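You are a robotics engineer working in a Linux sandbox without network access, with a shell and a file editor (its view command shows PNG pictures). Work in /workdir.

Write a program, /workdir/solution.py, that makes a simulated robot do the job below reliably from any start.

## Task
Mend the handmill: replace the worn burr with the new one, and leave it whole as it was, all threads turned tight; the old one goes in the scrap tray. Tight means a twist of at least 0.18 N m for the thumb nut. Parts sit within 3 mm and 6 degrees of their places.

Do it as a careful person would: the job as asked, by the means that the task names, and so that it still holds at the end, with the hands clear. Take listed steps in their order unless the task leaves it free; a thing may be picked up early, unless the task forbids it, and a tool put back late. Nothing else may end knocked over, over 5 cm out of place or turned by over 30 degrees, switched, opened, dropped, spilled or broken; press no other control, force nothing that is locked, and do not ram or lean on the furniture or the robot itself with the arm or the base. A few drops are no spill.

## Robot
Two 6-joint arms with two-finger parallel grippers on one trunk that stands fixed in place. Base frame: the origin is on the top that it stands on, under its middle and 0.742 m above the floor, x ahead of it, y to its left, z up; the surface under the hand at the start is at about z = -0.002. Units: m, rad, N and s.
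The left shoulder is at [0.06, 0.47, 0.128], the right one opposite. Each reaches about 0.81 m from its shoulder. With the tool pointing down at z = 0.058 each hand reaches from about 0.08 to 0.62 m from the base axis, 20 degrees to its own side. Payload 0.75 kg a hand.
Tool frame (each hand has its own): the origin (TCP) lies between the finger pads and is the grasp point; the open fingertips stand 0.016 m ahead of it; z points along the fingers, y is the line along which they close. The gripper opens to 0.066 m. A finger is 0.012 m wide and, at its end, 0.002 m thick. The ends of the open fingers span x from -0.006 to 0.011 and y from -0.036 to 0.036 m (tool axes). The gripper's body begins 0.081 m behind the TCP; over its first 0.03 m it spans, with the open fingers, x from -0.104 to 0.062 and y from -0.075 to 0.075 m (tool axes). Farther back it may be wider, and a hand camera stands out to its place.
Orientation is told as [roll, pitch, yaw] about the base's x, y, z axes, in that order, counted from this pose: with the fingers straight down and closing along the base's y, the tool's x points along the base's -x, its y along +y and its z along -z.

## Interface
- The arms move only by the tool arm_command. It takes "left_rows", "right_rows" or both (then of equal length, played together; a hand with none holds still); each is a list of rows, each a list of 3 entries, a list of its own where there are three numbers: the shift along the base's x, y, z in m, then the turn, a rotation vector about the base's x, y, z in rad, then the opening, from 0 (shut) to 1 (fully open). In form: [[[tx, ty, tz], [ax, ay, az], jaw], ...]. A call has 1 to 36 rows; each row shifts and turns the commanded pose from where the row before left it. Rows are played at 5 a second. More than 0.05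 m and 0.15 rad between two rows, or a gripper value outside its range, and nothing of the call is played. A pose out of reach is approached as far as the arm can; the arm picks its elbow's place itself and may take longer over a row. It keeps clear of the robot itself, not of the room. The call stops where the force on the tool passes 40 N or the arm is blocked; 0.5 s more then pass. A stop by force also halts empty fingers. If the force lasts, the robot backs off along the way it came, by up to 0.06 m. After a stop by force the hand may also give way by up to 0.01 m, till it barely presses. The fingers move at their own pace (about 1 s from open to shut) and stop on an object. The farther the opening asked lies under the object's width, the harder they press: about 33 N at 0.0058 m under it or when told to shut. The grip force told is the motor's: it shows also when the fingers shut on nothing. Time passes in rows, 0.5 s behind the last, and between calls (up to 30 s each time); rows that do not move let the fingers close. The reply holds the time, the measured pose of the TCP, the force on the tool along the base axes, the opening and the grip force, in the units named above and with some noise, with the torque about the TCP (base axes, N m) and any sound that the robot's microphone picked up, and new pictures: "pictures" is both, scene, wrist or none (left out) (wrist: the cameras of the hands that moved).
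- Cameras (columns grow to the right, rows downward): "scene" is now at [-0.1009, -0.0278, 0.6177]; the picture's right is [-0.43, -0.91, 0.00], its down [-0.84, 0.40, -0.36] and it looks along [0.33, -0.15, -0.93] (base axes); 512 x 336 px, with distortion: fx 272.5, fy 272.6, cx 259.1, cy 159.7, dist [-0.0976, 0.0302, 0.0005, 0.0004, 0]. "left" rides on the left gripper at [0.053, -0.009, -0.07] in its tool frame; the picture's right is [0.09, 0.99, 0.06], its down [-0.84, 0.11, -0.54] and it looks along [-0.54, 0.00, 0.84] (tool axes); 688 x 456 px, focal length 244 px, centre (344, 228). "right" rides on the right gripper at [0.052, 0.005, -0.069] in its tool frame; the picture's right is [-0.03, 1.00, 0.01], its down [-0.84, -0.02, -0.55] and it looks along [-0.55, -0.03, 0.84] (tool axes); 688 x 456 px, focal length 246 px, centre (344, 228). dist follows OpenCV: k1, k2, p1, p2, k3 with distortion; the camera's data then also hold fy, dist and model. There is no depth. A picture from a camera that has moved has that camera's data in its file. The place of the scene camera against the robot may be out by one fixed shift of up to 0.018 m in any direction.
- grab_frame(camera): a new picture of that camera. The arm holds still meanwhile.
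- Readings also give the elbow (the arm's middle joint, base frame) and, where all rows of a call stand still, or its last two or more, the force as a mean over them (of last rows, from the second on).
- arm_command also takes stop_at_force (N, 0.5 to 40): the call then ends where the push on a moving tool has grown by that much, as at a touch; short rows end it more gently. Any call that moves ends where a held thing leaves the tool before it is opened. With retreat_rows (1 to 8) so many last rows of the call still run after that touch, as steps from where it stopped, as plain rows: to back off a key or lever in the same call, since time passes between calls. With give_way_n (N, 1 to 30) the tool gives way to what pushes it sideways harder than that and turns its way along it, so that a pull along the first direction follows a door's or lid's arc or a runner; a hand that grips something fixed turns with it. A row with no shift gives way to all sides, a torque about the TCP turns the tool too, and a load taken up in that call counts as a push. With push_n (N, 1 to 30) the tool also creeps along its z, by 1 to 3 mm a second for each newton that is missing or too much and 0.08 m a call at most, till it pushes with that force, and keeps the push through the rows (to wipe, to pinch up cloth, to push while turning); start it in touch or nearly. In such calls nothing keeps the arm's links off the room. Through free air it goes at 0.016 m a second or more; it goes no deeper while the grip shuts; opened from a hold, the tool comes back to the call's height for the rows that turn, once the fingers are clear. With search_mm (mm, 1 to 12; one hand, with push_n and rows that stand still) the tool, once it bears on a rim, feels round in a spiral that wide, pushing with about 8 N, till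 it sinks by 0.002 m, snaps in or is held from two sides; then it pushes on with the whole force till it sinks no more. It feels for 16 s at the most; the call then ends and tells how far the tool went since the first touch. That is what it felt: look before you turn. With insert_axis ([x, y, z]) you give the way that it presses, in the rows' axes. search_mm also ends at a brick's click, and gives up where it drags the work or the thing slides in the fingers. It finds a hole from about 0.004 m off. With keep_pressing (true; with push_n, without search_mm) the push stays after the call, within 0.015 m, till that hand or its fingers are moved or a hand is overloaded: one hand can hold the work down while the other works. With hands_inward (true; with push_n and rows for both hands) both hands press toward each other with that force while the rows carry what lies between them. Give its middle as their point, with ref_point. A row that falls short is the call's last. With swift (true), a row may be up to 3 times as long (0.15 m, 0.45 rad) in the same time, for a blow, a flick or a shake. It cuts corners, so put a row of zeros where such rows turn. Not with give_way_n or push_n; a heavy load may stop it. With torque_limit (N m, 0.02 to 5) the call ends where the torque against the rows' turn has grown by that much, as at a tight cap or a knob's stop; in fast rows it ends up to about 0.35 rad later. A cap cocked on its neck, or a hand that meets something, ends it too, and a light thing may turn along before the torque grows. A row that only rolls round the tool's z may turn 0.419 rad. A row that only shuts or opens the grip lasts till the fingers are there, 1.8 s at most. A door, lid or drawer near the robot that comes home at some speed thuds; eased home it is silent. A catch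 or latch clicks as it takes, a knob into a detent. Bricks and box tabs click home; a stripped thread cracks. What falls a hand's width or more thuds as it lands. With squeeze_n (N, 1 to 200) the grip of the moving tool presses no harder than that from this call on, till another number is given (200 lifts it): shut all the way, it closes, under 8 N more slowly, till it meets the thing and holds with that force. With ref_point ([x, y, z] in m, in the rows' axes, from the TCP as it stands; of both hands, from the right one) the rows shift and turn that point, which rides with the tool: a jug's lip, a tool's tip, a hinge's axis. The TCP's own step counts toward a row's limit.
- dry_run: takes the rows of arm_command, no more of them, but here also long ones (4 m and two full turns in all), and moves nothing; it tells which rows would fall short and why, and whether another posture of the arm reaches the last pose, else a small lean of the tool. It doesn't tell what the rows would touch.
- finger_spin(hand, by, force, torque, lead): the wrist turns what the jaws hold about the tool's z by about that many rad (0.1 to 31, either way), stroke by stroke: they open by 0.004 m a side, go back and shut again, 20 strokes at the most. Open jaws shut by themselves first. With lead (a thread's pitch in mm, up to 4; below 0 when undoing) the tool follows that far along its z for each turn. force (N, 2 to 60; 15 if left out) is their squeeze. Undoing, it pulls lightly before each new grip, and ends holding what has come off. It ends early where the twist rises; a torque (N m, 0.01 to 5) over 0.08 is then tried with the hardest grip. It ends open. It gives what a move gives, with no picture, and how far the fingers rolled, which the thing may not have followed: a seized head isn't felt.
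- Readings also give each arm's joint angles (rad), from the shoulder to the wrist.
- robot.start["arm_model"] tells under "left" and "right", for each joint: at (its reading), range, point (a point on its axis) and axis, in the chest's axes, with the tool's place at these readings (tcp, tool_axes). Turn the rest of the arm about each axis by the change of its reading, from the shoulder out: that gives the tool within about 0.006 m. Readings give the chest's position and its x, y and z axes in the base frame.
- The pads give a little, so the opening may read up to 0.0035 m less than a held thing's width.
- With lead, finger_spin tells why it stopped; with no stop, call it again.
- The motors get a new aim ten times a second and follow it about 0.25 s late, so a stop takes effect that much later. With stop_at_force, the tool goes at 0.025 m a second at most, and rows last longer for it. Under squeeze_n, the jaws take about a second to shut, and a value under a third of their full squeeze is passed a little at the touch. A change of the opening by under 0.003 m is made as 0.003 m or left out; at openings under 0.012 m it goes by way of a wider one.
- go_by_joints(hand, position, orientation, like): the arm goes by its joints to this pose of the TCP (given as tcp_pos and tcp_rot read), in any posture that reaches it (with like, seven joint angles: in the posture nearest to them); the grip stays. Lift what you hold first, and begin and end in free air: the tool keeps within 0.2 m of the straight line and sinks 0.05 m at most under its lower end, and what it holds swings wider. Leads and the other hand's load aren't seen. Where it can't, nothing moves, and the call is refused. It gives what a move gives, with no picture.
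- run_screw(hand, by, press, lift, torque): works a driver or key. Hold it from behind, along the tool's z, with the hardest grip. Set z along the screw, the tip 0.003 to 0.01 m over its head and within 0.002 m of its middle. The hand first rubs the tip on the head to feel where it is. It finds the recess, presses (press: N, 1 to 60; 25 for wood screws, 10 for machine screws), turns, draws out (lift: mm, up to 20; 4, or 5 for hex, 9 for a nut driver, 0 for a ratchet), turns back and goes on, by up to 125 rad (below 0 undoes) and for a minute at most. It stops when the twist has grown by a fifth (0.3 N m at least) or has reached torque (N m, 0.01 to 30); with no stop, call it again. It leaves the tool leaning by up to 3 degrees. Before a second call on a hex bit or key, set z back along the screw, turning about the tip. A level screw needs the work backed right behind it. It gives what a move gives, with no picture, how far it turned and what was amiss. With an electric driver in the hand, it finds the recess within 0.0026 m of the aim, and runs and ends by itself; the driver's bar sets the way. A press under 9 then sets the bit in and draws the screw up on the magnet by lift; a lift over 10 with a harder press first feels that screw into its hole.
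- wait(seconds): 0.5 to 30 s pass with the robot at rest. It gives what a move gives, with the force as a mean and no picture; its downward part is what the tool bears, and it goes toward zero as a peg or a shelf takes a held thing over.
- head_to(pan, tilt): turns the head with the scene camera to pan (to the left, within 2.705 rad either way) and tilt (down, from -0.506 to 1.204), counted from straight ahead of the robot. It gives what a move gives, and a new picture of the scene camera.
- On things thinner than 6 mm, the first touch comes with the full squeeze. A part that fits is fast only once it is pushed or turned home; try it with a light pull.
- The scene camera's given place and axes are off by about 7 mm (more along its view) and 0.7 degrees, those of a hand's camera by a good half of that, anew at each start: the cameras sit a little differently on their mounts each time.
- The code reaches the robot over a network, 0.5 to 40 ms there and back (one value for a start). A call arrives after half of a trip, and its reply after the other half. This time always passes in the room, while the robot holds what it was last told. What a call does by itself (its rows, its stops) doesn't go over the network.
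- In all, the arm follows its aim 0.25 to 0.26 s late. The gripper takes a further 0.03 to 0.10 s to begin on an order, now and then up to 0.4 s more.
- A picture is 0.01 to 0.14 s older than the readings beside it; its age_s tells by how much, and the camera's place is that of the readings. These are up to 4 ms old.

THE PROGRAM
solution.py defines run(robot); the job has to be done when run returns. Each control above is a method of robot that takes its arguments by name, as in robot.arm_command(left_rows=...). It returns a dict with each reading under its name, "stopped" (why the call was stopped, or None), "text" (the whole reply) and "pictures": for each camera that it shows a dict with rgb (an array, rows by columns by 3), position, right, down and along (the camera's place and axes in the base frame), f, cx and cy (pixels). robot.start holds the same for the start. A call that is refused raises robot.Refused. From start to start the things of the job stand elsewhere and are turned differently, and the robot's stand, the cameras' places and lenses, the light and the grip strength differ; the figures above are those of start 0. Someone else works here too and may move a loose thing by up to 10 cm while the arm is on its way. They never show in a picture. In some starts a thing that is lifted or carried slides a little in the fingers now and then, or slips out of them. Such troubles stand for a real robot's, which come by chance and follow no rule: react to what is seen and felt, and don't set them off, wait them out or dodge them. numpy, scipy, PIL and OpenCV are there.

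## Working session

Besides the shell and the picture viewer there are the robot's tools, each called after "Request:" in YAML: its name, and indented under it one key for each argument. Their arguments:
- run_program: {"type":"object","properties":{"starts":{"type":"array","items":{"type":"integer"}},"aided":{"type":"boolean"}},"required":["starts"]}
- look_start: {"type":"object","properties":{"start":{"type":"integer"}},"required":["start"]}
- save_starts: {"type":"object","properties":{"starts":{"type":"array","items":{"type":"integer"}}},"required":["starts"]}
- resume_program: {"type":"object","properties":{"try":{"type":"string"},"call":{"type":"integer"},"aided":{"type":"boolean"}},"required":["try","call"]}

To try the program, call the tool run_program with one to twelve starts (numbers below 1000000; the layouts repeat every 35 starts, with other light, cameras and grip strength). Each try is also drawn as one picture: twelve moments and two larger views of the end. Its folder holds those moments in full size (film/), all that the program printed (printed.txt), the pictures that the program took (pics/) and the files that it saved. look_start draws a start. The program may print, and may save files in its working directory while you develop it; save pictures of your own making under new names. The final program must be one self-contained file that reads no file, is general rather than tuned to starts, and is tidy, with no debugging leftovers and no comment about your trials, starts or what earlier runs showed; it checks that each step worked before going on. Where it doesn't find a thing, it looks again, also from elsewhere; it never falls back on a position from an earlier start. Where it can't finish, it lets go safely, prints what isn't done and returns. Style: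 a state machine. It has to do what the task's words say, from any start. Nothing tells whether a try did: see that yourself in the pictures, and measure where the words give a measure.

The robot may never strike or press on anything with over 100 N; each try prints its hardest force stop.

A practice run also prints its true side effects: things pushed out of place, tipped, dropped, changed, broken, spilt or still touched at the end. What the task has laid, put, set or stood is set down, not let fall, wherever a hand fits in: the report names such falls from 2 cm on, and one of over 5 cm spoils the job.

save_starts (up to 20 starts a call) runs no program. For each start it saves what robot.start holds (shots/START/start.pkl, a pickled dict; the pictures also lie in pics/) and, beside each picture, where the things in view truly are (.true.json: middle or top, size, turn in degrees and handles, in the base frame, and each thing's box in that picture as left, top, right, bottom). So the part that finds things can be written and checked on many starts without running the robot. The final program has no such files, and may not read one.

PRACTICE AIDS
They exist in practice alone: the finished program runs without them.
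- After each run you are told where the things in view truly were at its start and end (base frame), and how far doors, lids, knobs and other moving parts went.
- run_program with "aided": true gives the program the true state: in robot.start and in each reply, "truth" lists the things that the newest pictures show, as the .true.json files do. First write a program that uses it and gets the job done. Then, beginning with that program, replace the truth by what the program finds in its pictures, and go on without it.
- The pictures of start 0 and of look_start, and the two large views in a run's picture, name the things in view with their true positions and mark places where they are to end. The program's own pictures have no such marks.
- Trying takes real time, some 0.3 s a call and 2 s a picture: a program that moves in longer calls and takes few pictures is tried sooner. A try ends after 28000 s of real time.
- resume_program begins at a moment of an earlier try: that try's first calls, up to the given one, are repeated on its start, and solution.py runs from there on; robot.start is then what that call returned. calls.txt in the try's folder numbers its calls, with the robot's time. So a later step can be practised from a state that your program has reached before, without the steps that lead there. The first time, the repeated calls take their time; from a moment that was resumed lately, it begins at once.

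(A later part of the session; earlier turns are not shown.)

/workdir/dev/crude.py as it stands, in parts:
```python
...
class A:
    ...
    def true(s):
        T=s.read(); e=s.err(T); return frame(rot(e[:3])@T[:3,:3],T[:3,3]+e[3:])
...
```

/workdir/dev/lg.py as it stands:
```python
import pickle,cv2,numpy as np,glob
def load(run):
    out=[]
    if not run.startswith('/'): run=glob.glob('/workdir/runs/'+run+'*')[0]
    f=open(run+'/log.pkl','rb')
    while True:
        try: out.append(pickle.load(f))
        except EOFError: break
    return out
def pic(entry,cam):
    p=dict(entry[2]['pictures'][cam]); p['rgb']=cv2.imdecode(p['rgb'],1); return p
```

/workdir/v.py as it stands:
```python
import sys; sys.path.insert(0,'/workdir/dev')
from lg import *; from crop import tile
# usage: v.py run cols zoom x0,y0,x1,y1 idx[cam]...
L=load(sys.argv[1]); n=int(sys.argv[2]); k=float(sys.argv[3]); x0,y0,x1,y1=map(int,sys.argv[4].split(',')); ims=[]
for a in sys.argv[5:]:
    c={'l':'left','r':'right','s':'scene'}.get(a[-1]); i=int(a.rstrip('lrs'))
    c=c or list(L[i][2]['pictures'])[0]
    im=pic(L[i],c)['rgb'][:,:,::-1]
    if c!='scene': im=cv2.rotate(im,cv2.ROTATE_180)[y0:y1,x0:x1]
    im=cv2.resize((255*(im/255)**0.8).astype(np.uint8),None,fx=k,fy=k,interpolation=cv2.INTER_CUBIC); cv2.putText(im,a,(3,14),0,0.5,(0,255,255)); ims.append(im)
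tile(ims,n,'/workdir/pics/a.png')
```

Request:
resume_program:
  try: "010_start0"
  call: 65
  aided: true

```text
start 0: the program ran to its end; ended at 221 s after 64 calls; force stops 0; side effects: the hand isn't clear of quern runner; picture: runs/019_start0/film.png
truly, at the start (base frame, m): new burr middle [0.119, -0.178, 0.005], turned -20.0 degrees; runner with its shaft middle [0.205, 0.031, 0.129], turned -94.0 degrees; brass hopper middle [0.205, 0.031, 0.11], turned -94.0 degrees; crank middle [0.203, -0.01, 0.18], turned -94.0 degrees; thumb nut middle [0.205, 0.031, 0.181], turned -42.0 degrees; scrap tray top [0.039, -0.295, 0.002], turned -98.0 degrees; leaflet middle [0.471, 0.281, 0.127], turned -105.0 degrees; sealed herb jar middle [0.525, -0.231, 0.072], turned -132.0 degrees; sealed herb jar middle [0.537, -0.362, 0.072], turned -65.0 degrees; scrap tray middle [0.039, -0.295, 0.009], turned -98.0 degrees
truly, at the end (base frame, m): new burr middle [0.119, -0.178, 0.005], turned -20.0 degrees; runner with its shaft middle [0.205, 0.031, 0.129], turned -94.0 degrees; brass hopper middle [0.205, 0.031, 0.11], turned -94.0 degrees; crank middle [0.202, -0.008, 0.182], turned -95.0 degrees; thumb nut middle [0.205, 0.031, 0.18], turned -92.0 degrees; scrap tray top [0.039, -0.295, 0.002], turned -98.0 degrees; sealed herb jar middle [0.525, -0.231, 0.072], turned -132.0 degrees; scrap tray middle [0.039, -0.295, 0.009], turned -98.0 degrees; sealed herb jar middle [0.537, -0.362, 0.072], turned -65.0 degrees; leaflet middle [0.471, 0.281, 0.127], turned -105.0 degrees
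1 pic left
    T thumb [0.207, 0.027, 0.201] 91.0 1 [0.193, 0.209]
2 pic right
11 above [205.9  30.3 210.2] [0.206, 0.03, 0.194] -120.0 1 crank -94.0 7 [2.0, -5.6, 0.8] -0.02 q6 2.637 lag 0.004 0.0271 
12 down [204.9  30.7 203.8] [0.205, 0.031, 0.188] -120.0 0 crank -94.0 7 [1.2, -4.0, 7.3] -0.01 q6 2.637 lag 0.007 0.0271 
13 pic right
14 roll [205.3  31.6 202.1] [0.205, 0.031, 0.187] -55.0 0 crank -94.0 7 [-1.8, 2.6, -3.1] 0.07 q6 -2.566 lag -0.006 0.0271 
21 roll [205.8  31.  203.2] [0.205, 0.031, 0.186] 7.0 0 crank -94.0 7 [-2.4, 4.5, -0.8] 0.06 q6 -2.569 lag -0.003 0.0271 
26 roll [205.   31.6 202.5] [0.205, 0.031, 0.185] 66.0 0 crank -94.0 7 [-2.6, 4.9, 0.1] 0.08 q6 -2.566 lag -0.005 0.0271 
32 roll [206.   30.9 198.2] [0.205, 0.031, 0.184] 127.0 0 crank -94.0 7 [-1.6, 2.8, -0.4] 0.05 q6 -2.564 lag -0.008 0.0271 
38 roll [206.   31.  197.9] [0.205, 0.031, 0.183] -173.0 0 crank -94.0 7 [-2.0, 1.2, -1.4] 0.1 q6 -2.567 lag -0.003 0.0271 
43 roll [206.3  30.4 197. ] [0.205, 0.031, 0.182] -113.0 0 crank -94.0 6 [-1.3, 2.0, -0.9] 0.1 q6 -2.571 lag -0.001 0.0271 
48 roll [206.5  30.2 195.7] [0.205, 0.031, 0.181] -52.0 0 crank -94.0 4 [-1.4, 2.1, -1.0] 0.08 q6 -2.569 lag -0.004 0.0271 
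53 roll [204.8  31.9 194. ] [0.205, 0.031, 0.18] 7.0 0 crank -95.0 1 [-1.2, 3.5, -0.1] 0.09 q6 -2.564 lag -0.007 0.0271 
59 roll [196.3  36.1 195.5] [0.205, 0.031, 0.18] -92.0 0 crank -95.0 0 [-5.2, 8.0, 2.3] -0.14 q6 0.822 lag 0.000 0.0238 stopped in row 7 (left hand): the torque grew by the amount asked; the commanded pose is now the measured one
60 more [189.9  40.6 196.4] [0.205, 0.031, 0.18] -92.0 0 crank -95.0 0 [-1.0, 1.5, -0.8] -0.04 q6 0.827 lag 0.000 0.0 stopped in row 1 (left hand): the held thing left the tool; the commanded pose is now the measured one
61 more [189.9  40.6 196.4] [0.205, 0.031, 0.18] -92.0 0 crank -95.0 0 [0.4, 0.2, 0.1] 0.07 q6 0.815 lag -0.008 0.0 
62 more [189.9  40.6 196.4] [0.205, 0.031, 0.18] -92.0 0 crank -95.0 0 [-0.8, 0.6, 0.0] -0.01 q6 0.794 lag -0.007 0.0 
63 more [189.9  40.6 196.4] [0.205, 0.031, 0.18] -92.0 0 crank -95.0 0 [0.0, 0.2, 0.5] 0.03 q6 0.773 lag -0.006 0.0 
64 pic right
```

```bash
cd /workdir
python3 v.py 010 4 2.0 215,100,455,456 134 191 218 250 282 312 113 129 && cp pics/a.png pics/b.png && python3 v.py 010 4 3.0 235,160,395,320 65 81 86 84 307 310 245 193
```

```text
(no output)
```

View /workdir/pics/b.png

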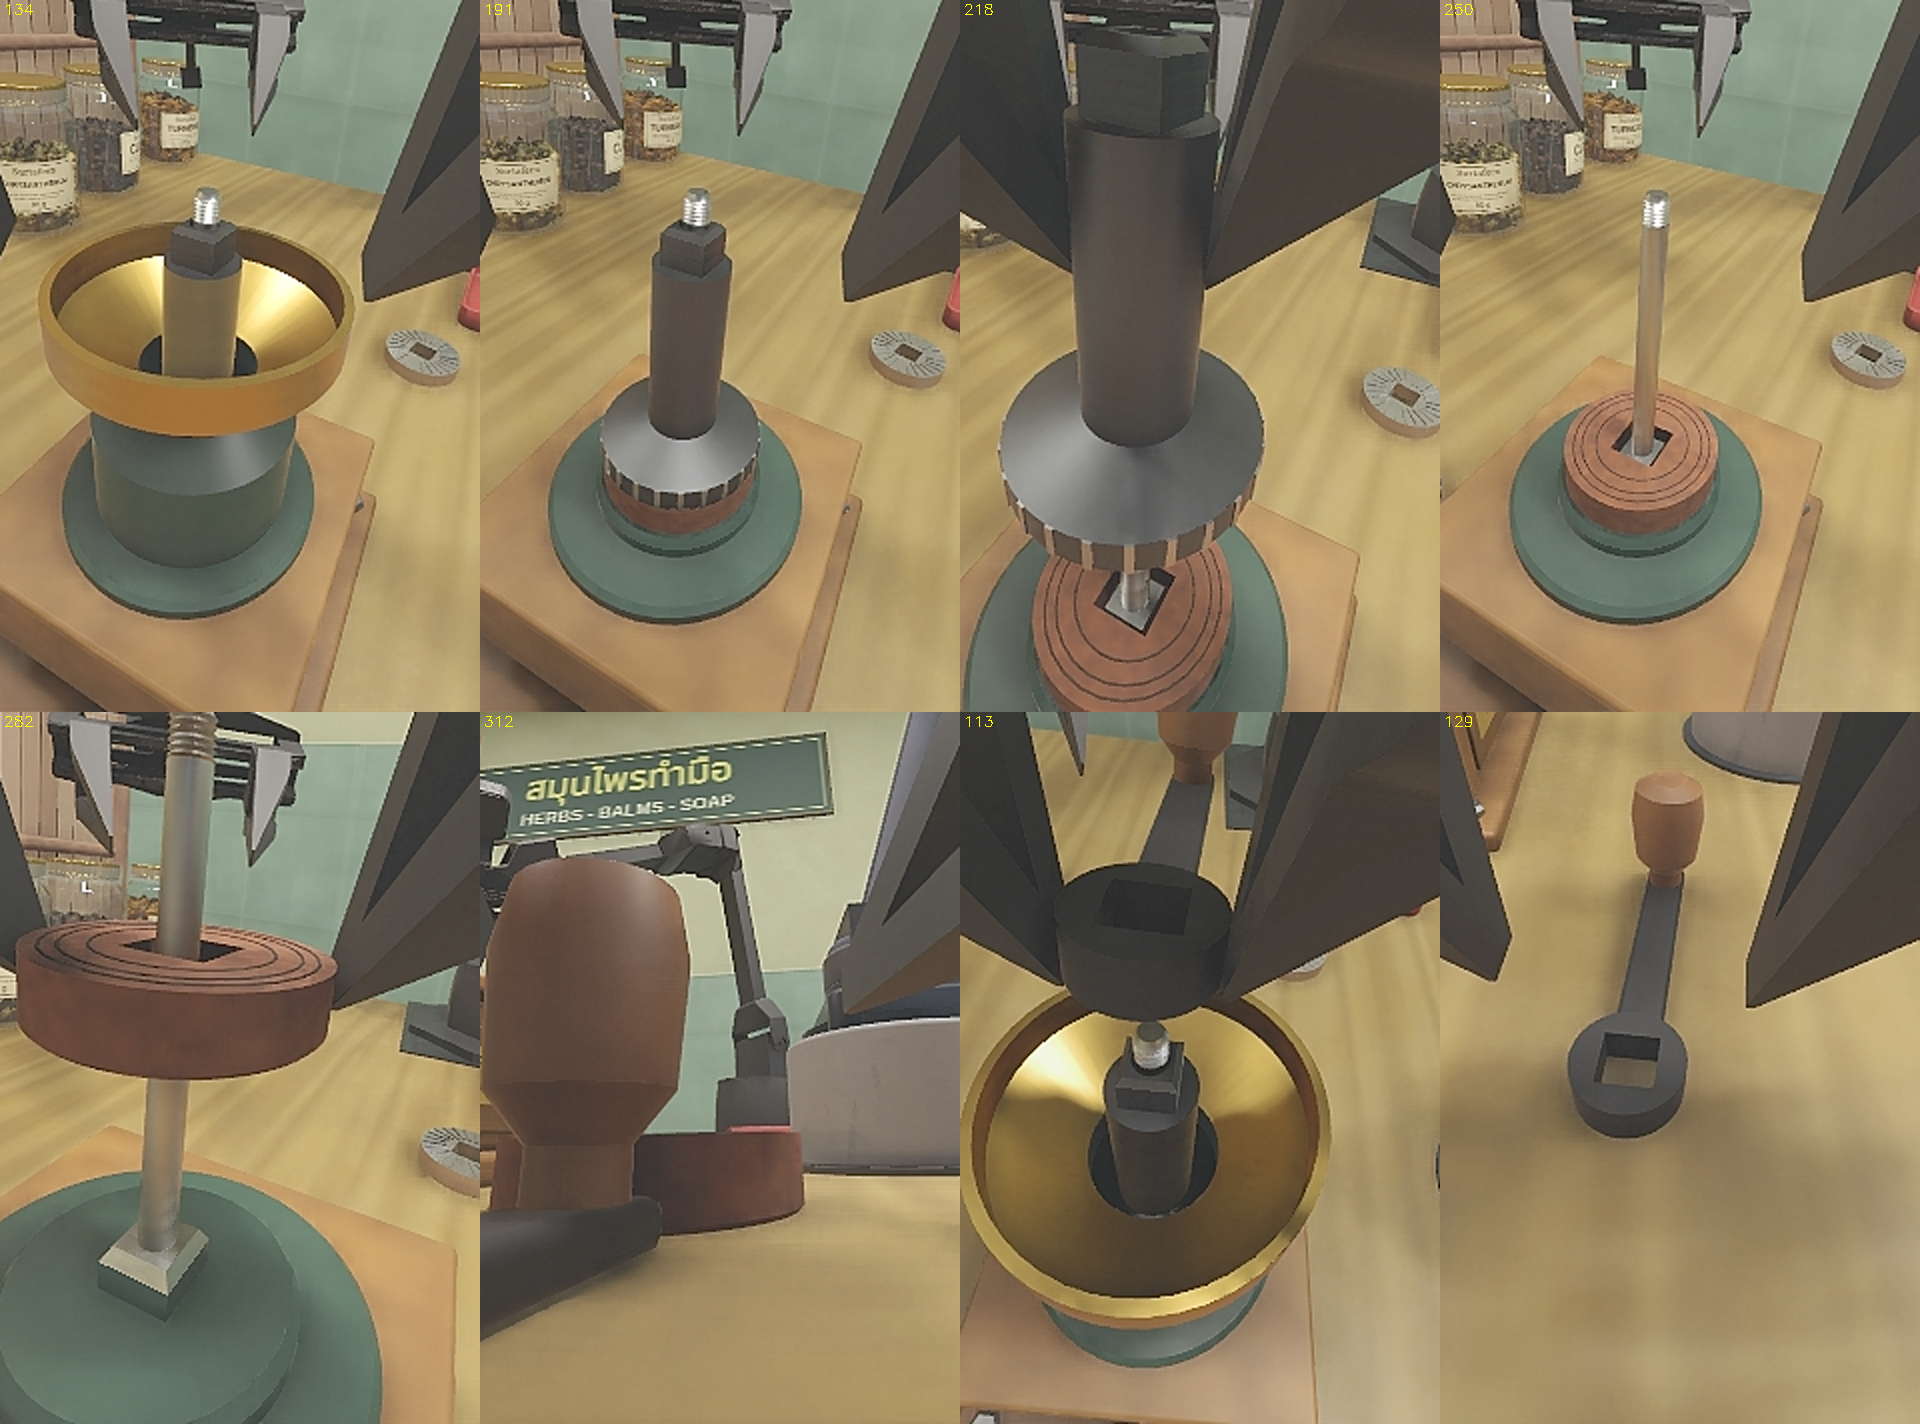

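View /workdir/pics/a.png

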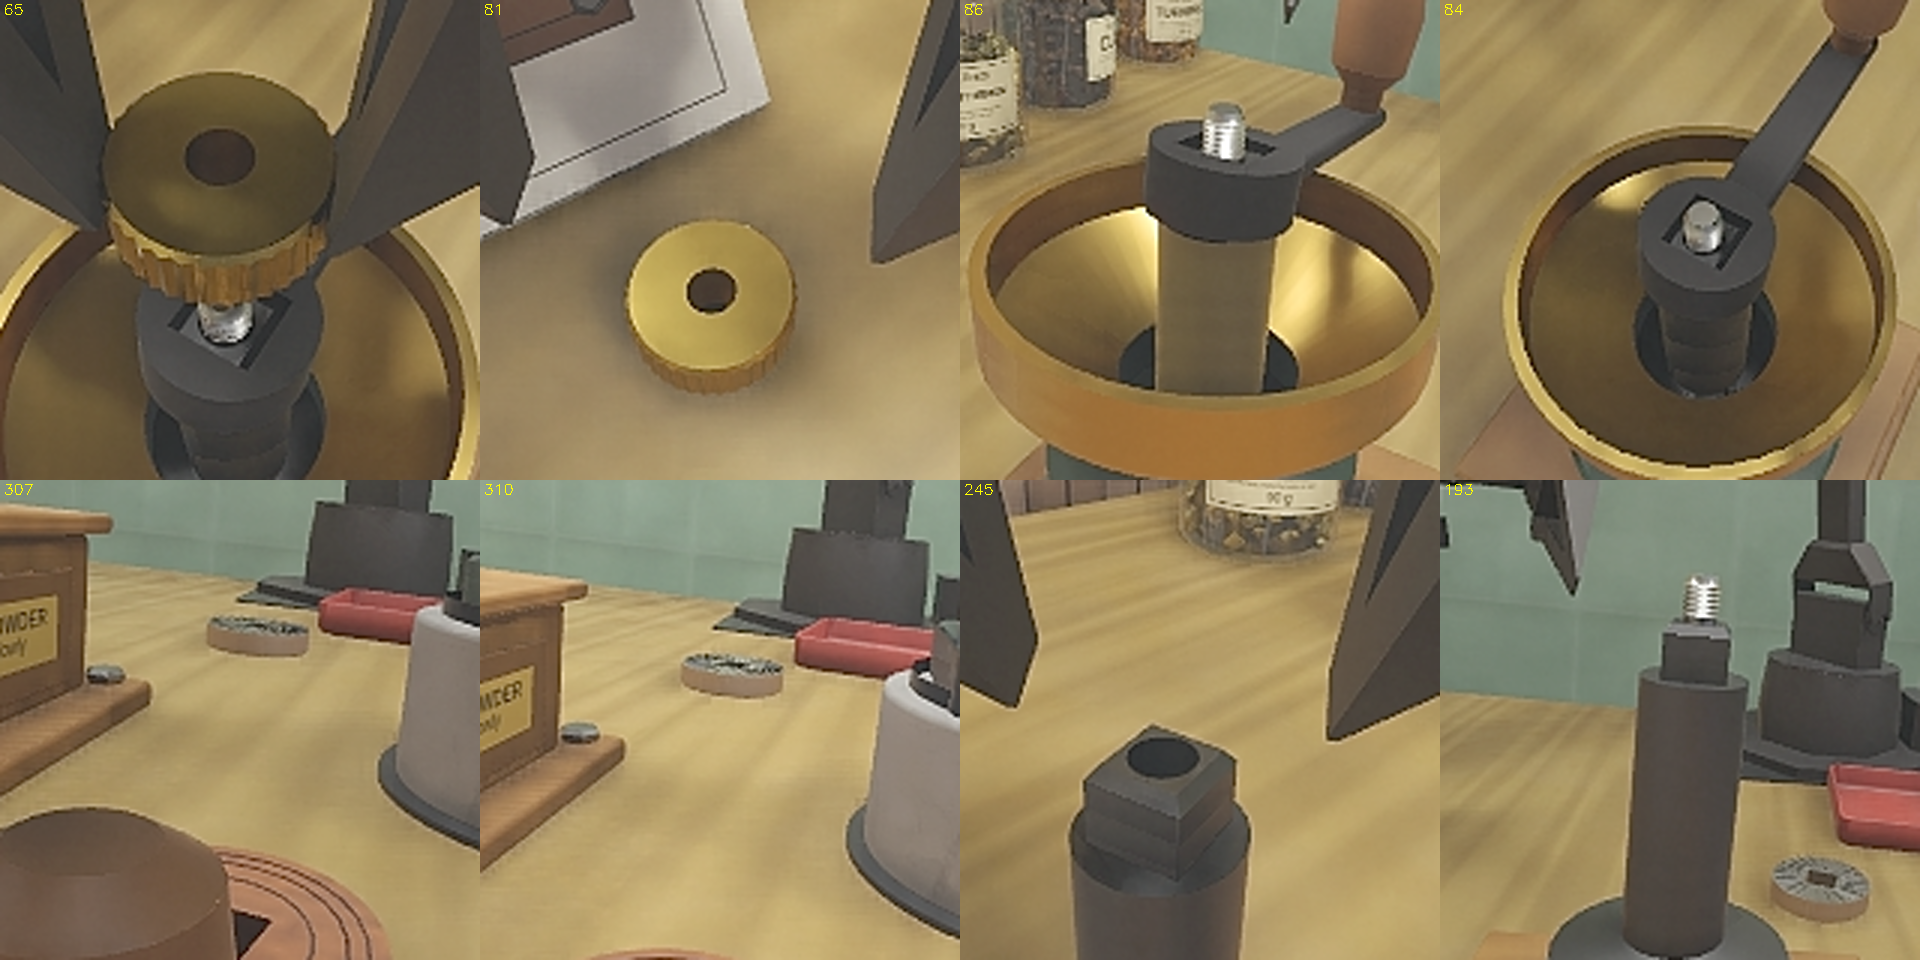

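```bash
cd /workdir && ls shots/3/pics; cat > dev/dims.py <<'EOF'
import json,glob,numpy as np
D=[]
for s in range(35):
    T={}
    for f in glob.glob(f'/workdir/shots/{s}/pics/*.true.json'):
        j=json.load(open(f)); j=j if isinstance(j,list) else j.get('things') or list(j.values())[0]
        for t in j:
            if 'centre' in t: T[t['name']]=t
    D.append(T)
if __name__=='__main__':
    print(set(k for T in D for k in T))
    z0=np.array([(T.get('new burr') or T['leaflet'])['foot_top_z'][0] for T in D])
    top=np.array([T['runner with its shaft']['foot_top_z'][1]+T['runner with its shaft']['centre'][2]+T['brass hopper']['foot_top_z'][1] for T in D])-3*z0
    s=top/top[0]; print(np.round(s,3))
    for n in ['new burr','runner with its shaft','brass hopper','crank','thumb nut','scrap tray']:
        ok=[i for i,T in enumerate(D) if n in T and (n not in('crank','thumb nut') or (T['crank']['tilt']==0 and abs(T['thumb nut']['yaw']-T['crank']['yaw'])<3))]
        X=np.array([np.r_[D[i][n]['size'],np.array(D[i][n]['foot_top_z'])-z0[i],D[i][n]['centre'][2]-z0[i]]/(s[i] if n!='scrap tray' else 1) for i in ok])*1e3
        print(n,len(ok),np.round(X.mean(0),2),np.round(X.std(0),2))
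    print([int((T['thumb nut']['yaw']-T['crank']['yaw'])%360) for T in D]); print([T['crank']['tilt'] for T in D]); print([int(T['crank']['yaw']-T['brass hopper']['yaw']) for T in D])
EOF
python3 dev/dims.py
```

```text
000_left.json
000_left.png
000_left.true.json
000_right.json
000_right.png
000_right.true.json
000_scene.json
000_scene.png
000_scene.true.json
{'runner with its shaft', 'leaflet', 'sealed herb jar', 'thumb nut', 'scrap tray', 'brass hopper', 'crank', 'new burr'}
[1.    0.969 0.967 0.963 1.028 0.976 1.    0.989 1.033 0.98  1.028 0.976
 1.007 0.967 0.987 1.041 0.969 0.976 1.009 0.969 1.033 0.983 1.035 0.996
 1.081 0.98  0.976 1.013 1.079 1.013 0.969 0.963 1.052 1.022 1.068]
new burr 35 [54.14 54.14 12.53  0.   12.45  6.27] [0.33 0.33 0.28 0.   0.3  0.35]
runner with its shaft 35 [ 54.14  54.14  84.08  88.89 173.11 131.09] [0.33 0.33 0.33 0.31 0.24 0.26]
brass hopper 35 [ 90.95  90.95  84.08  69.52 153.8  111.57] [0.26 0.26 0.33 0.31 0.16 0.29]
crank 14 [108.75  28.91  44.44 161.81 206.31 183.95] [0.45 0.15 0.22 0.27 0.32 0.36]
thumb nut 14 [ 28.91  28.91  15.52 174.13 189.66 181.6 ] [0.15 0.15 0.14 0.31 0.34 0.24]
scrap tray 34 [115.03  96.18  21.21   0.    21.    10.56] [2.86 2.42 0.58 0.   0.64 0.5 ]
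[52, 0, 255, 0, 70, 0, 192, 72, 0, 319, 0, 0, 0, 87, 101, 0, 3, 236, 11, 0, 0, 246, 0, 118, 141, 151, 303, 266, 0, 359, 0, 0, 269, 153, 180]
[4, 0, 2, 0, 4, 0, 5, 4, 0, 3, 0, 0, 0, 4, 1, 0, 3, 2, 6, 0, 0, 6, 0, 4, 1, 1, 6, 6, 0, 6, 0, 0, 6, 2, 2]
[0, 0, 0, 0, 0, 0, 0, 0, 0, 0, 0, 0, 0, 0, 0, 0, 0, 0, 0, 0, 0, 0, 0, 0, 0, 0, 0, 0, 0, 0, 0, 0, 0, 0, 0]
```

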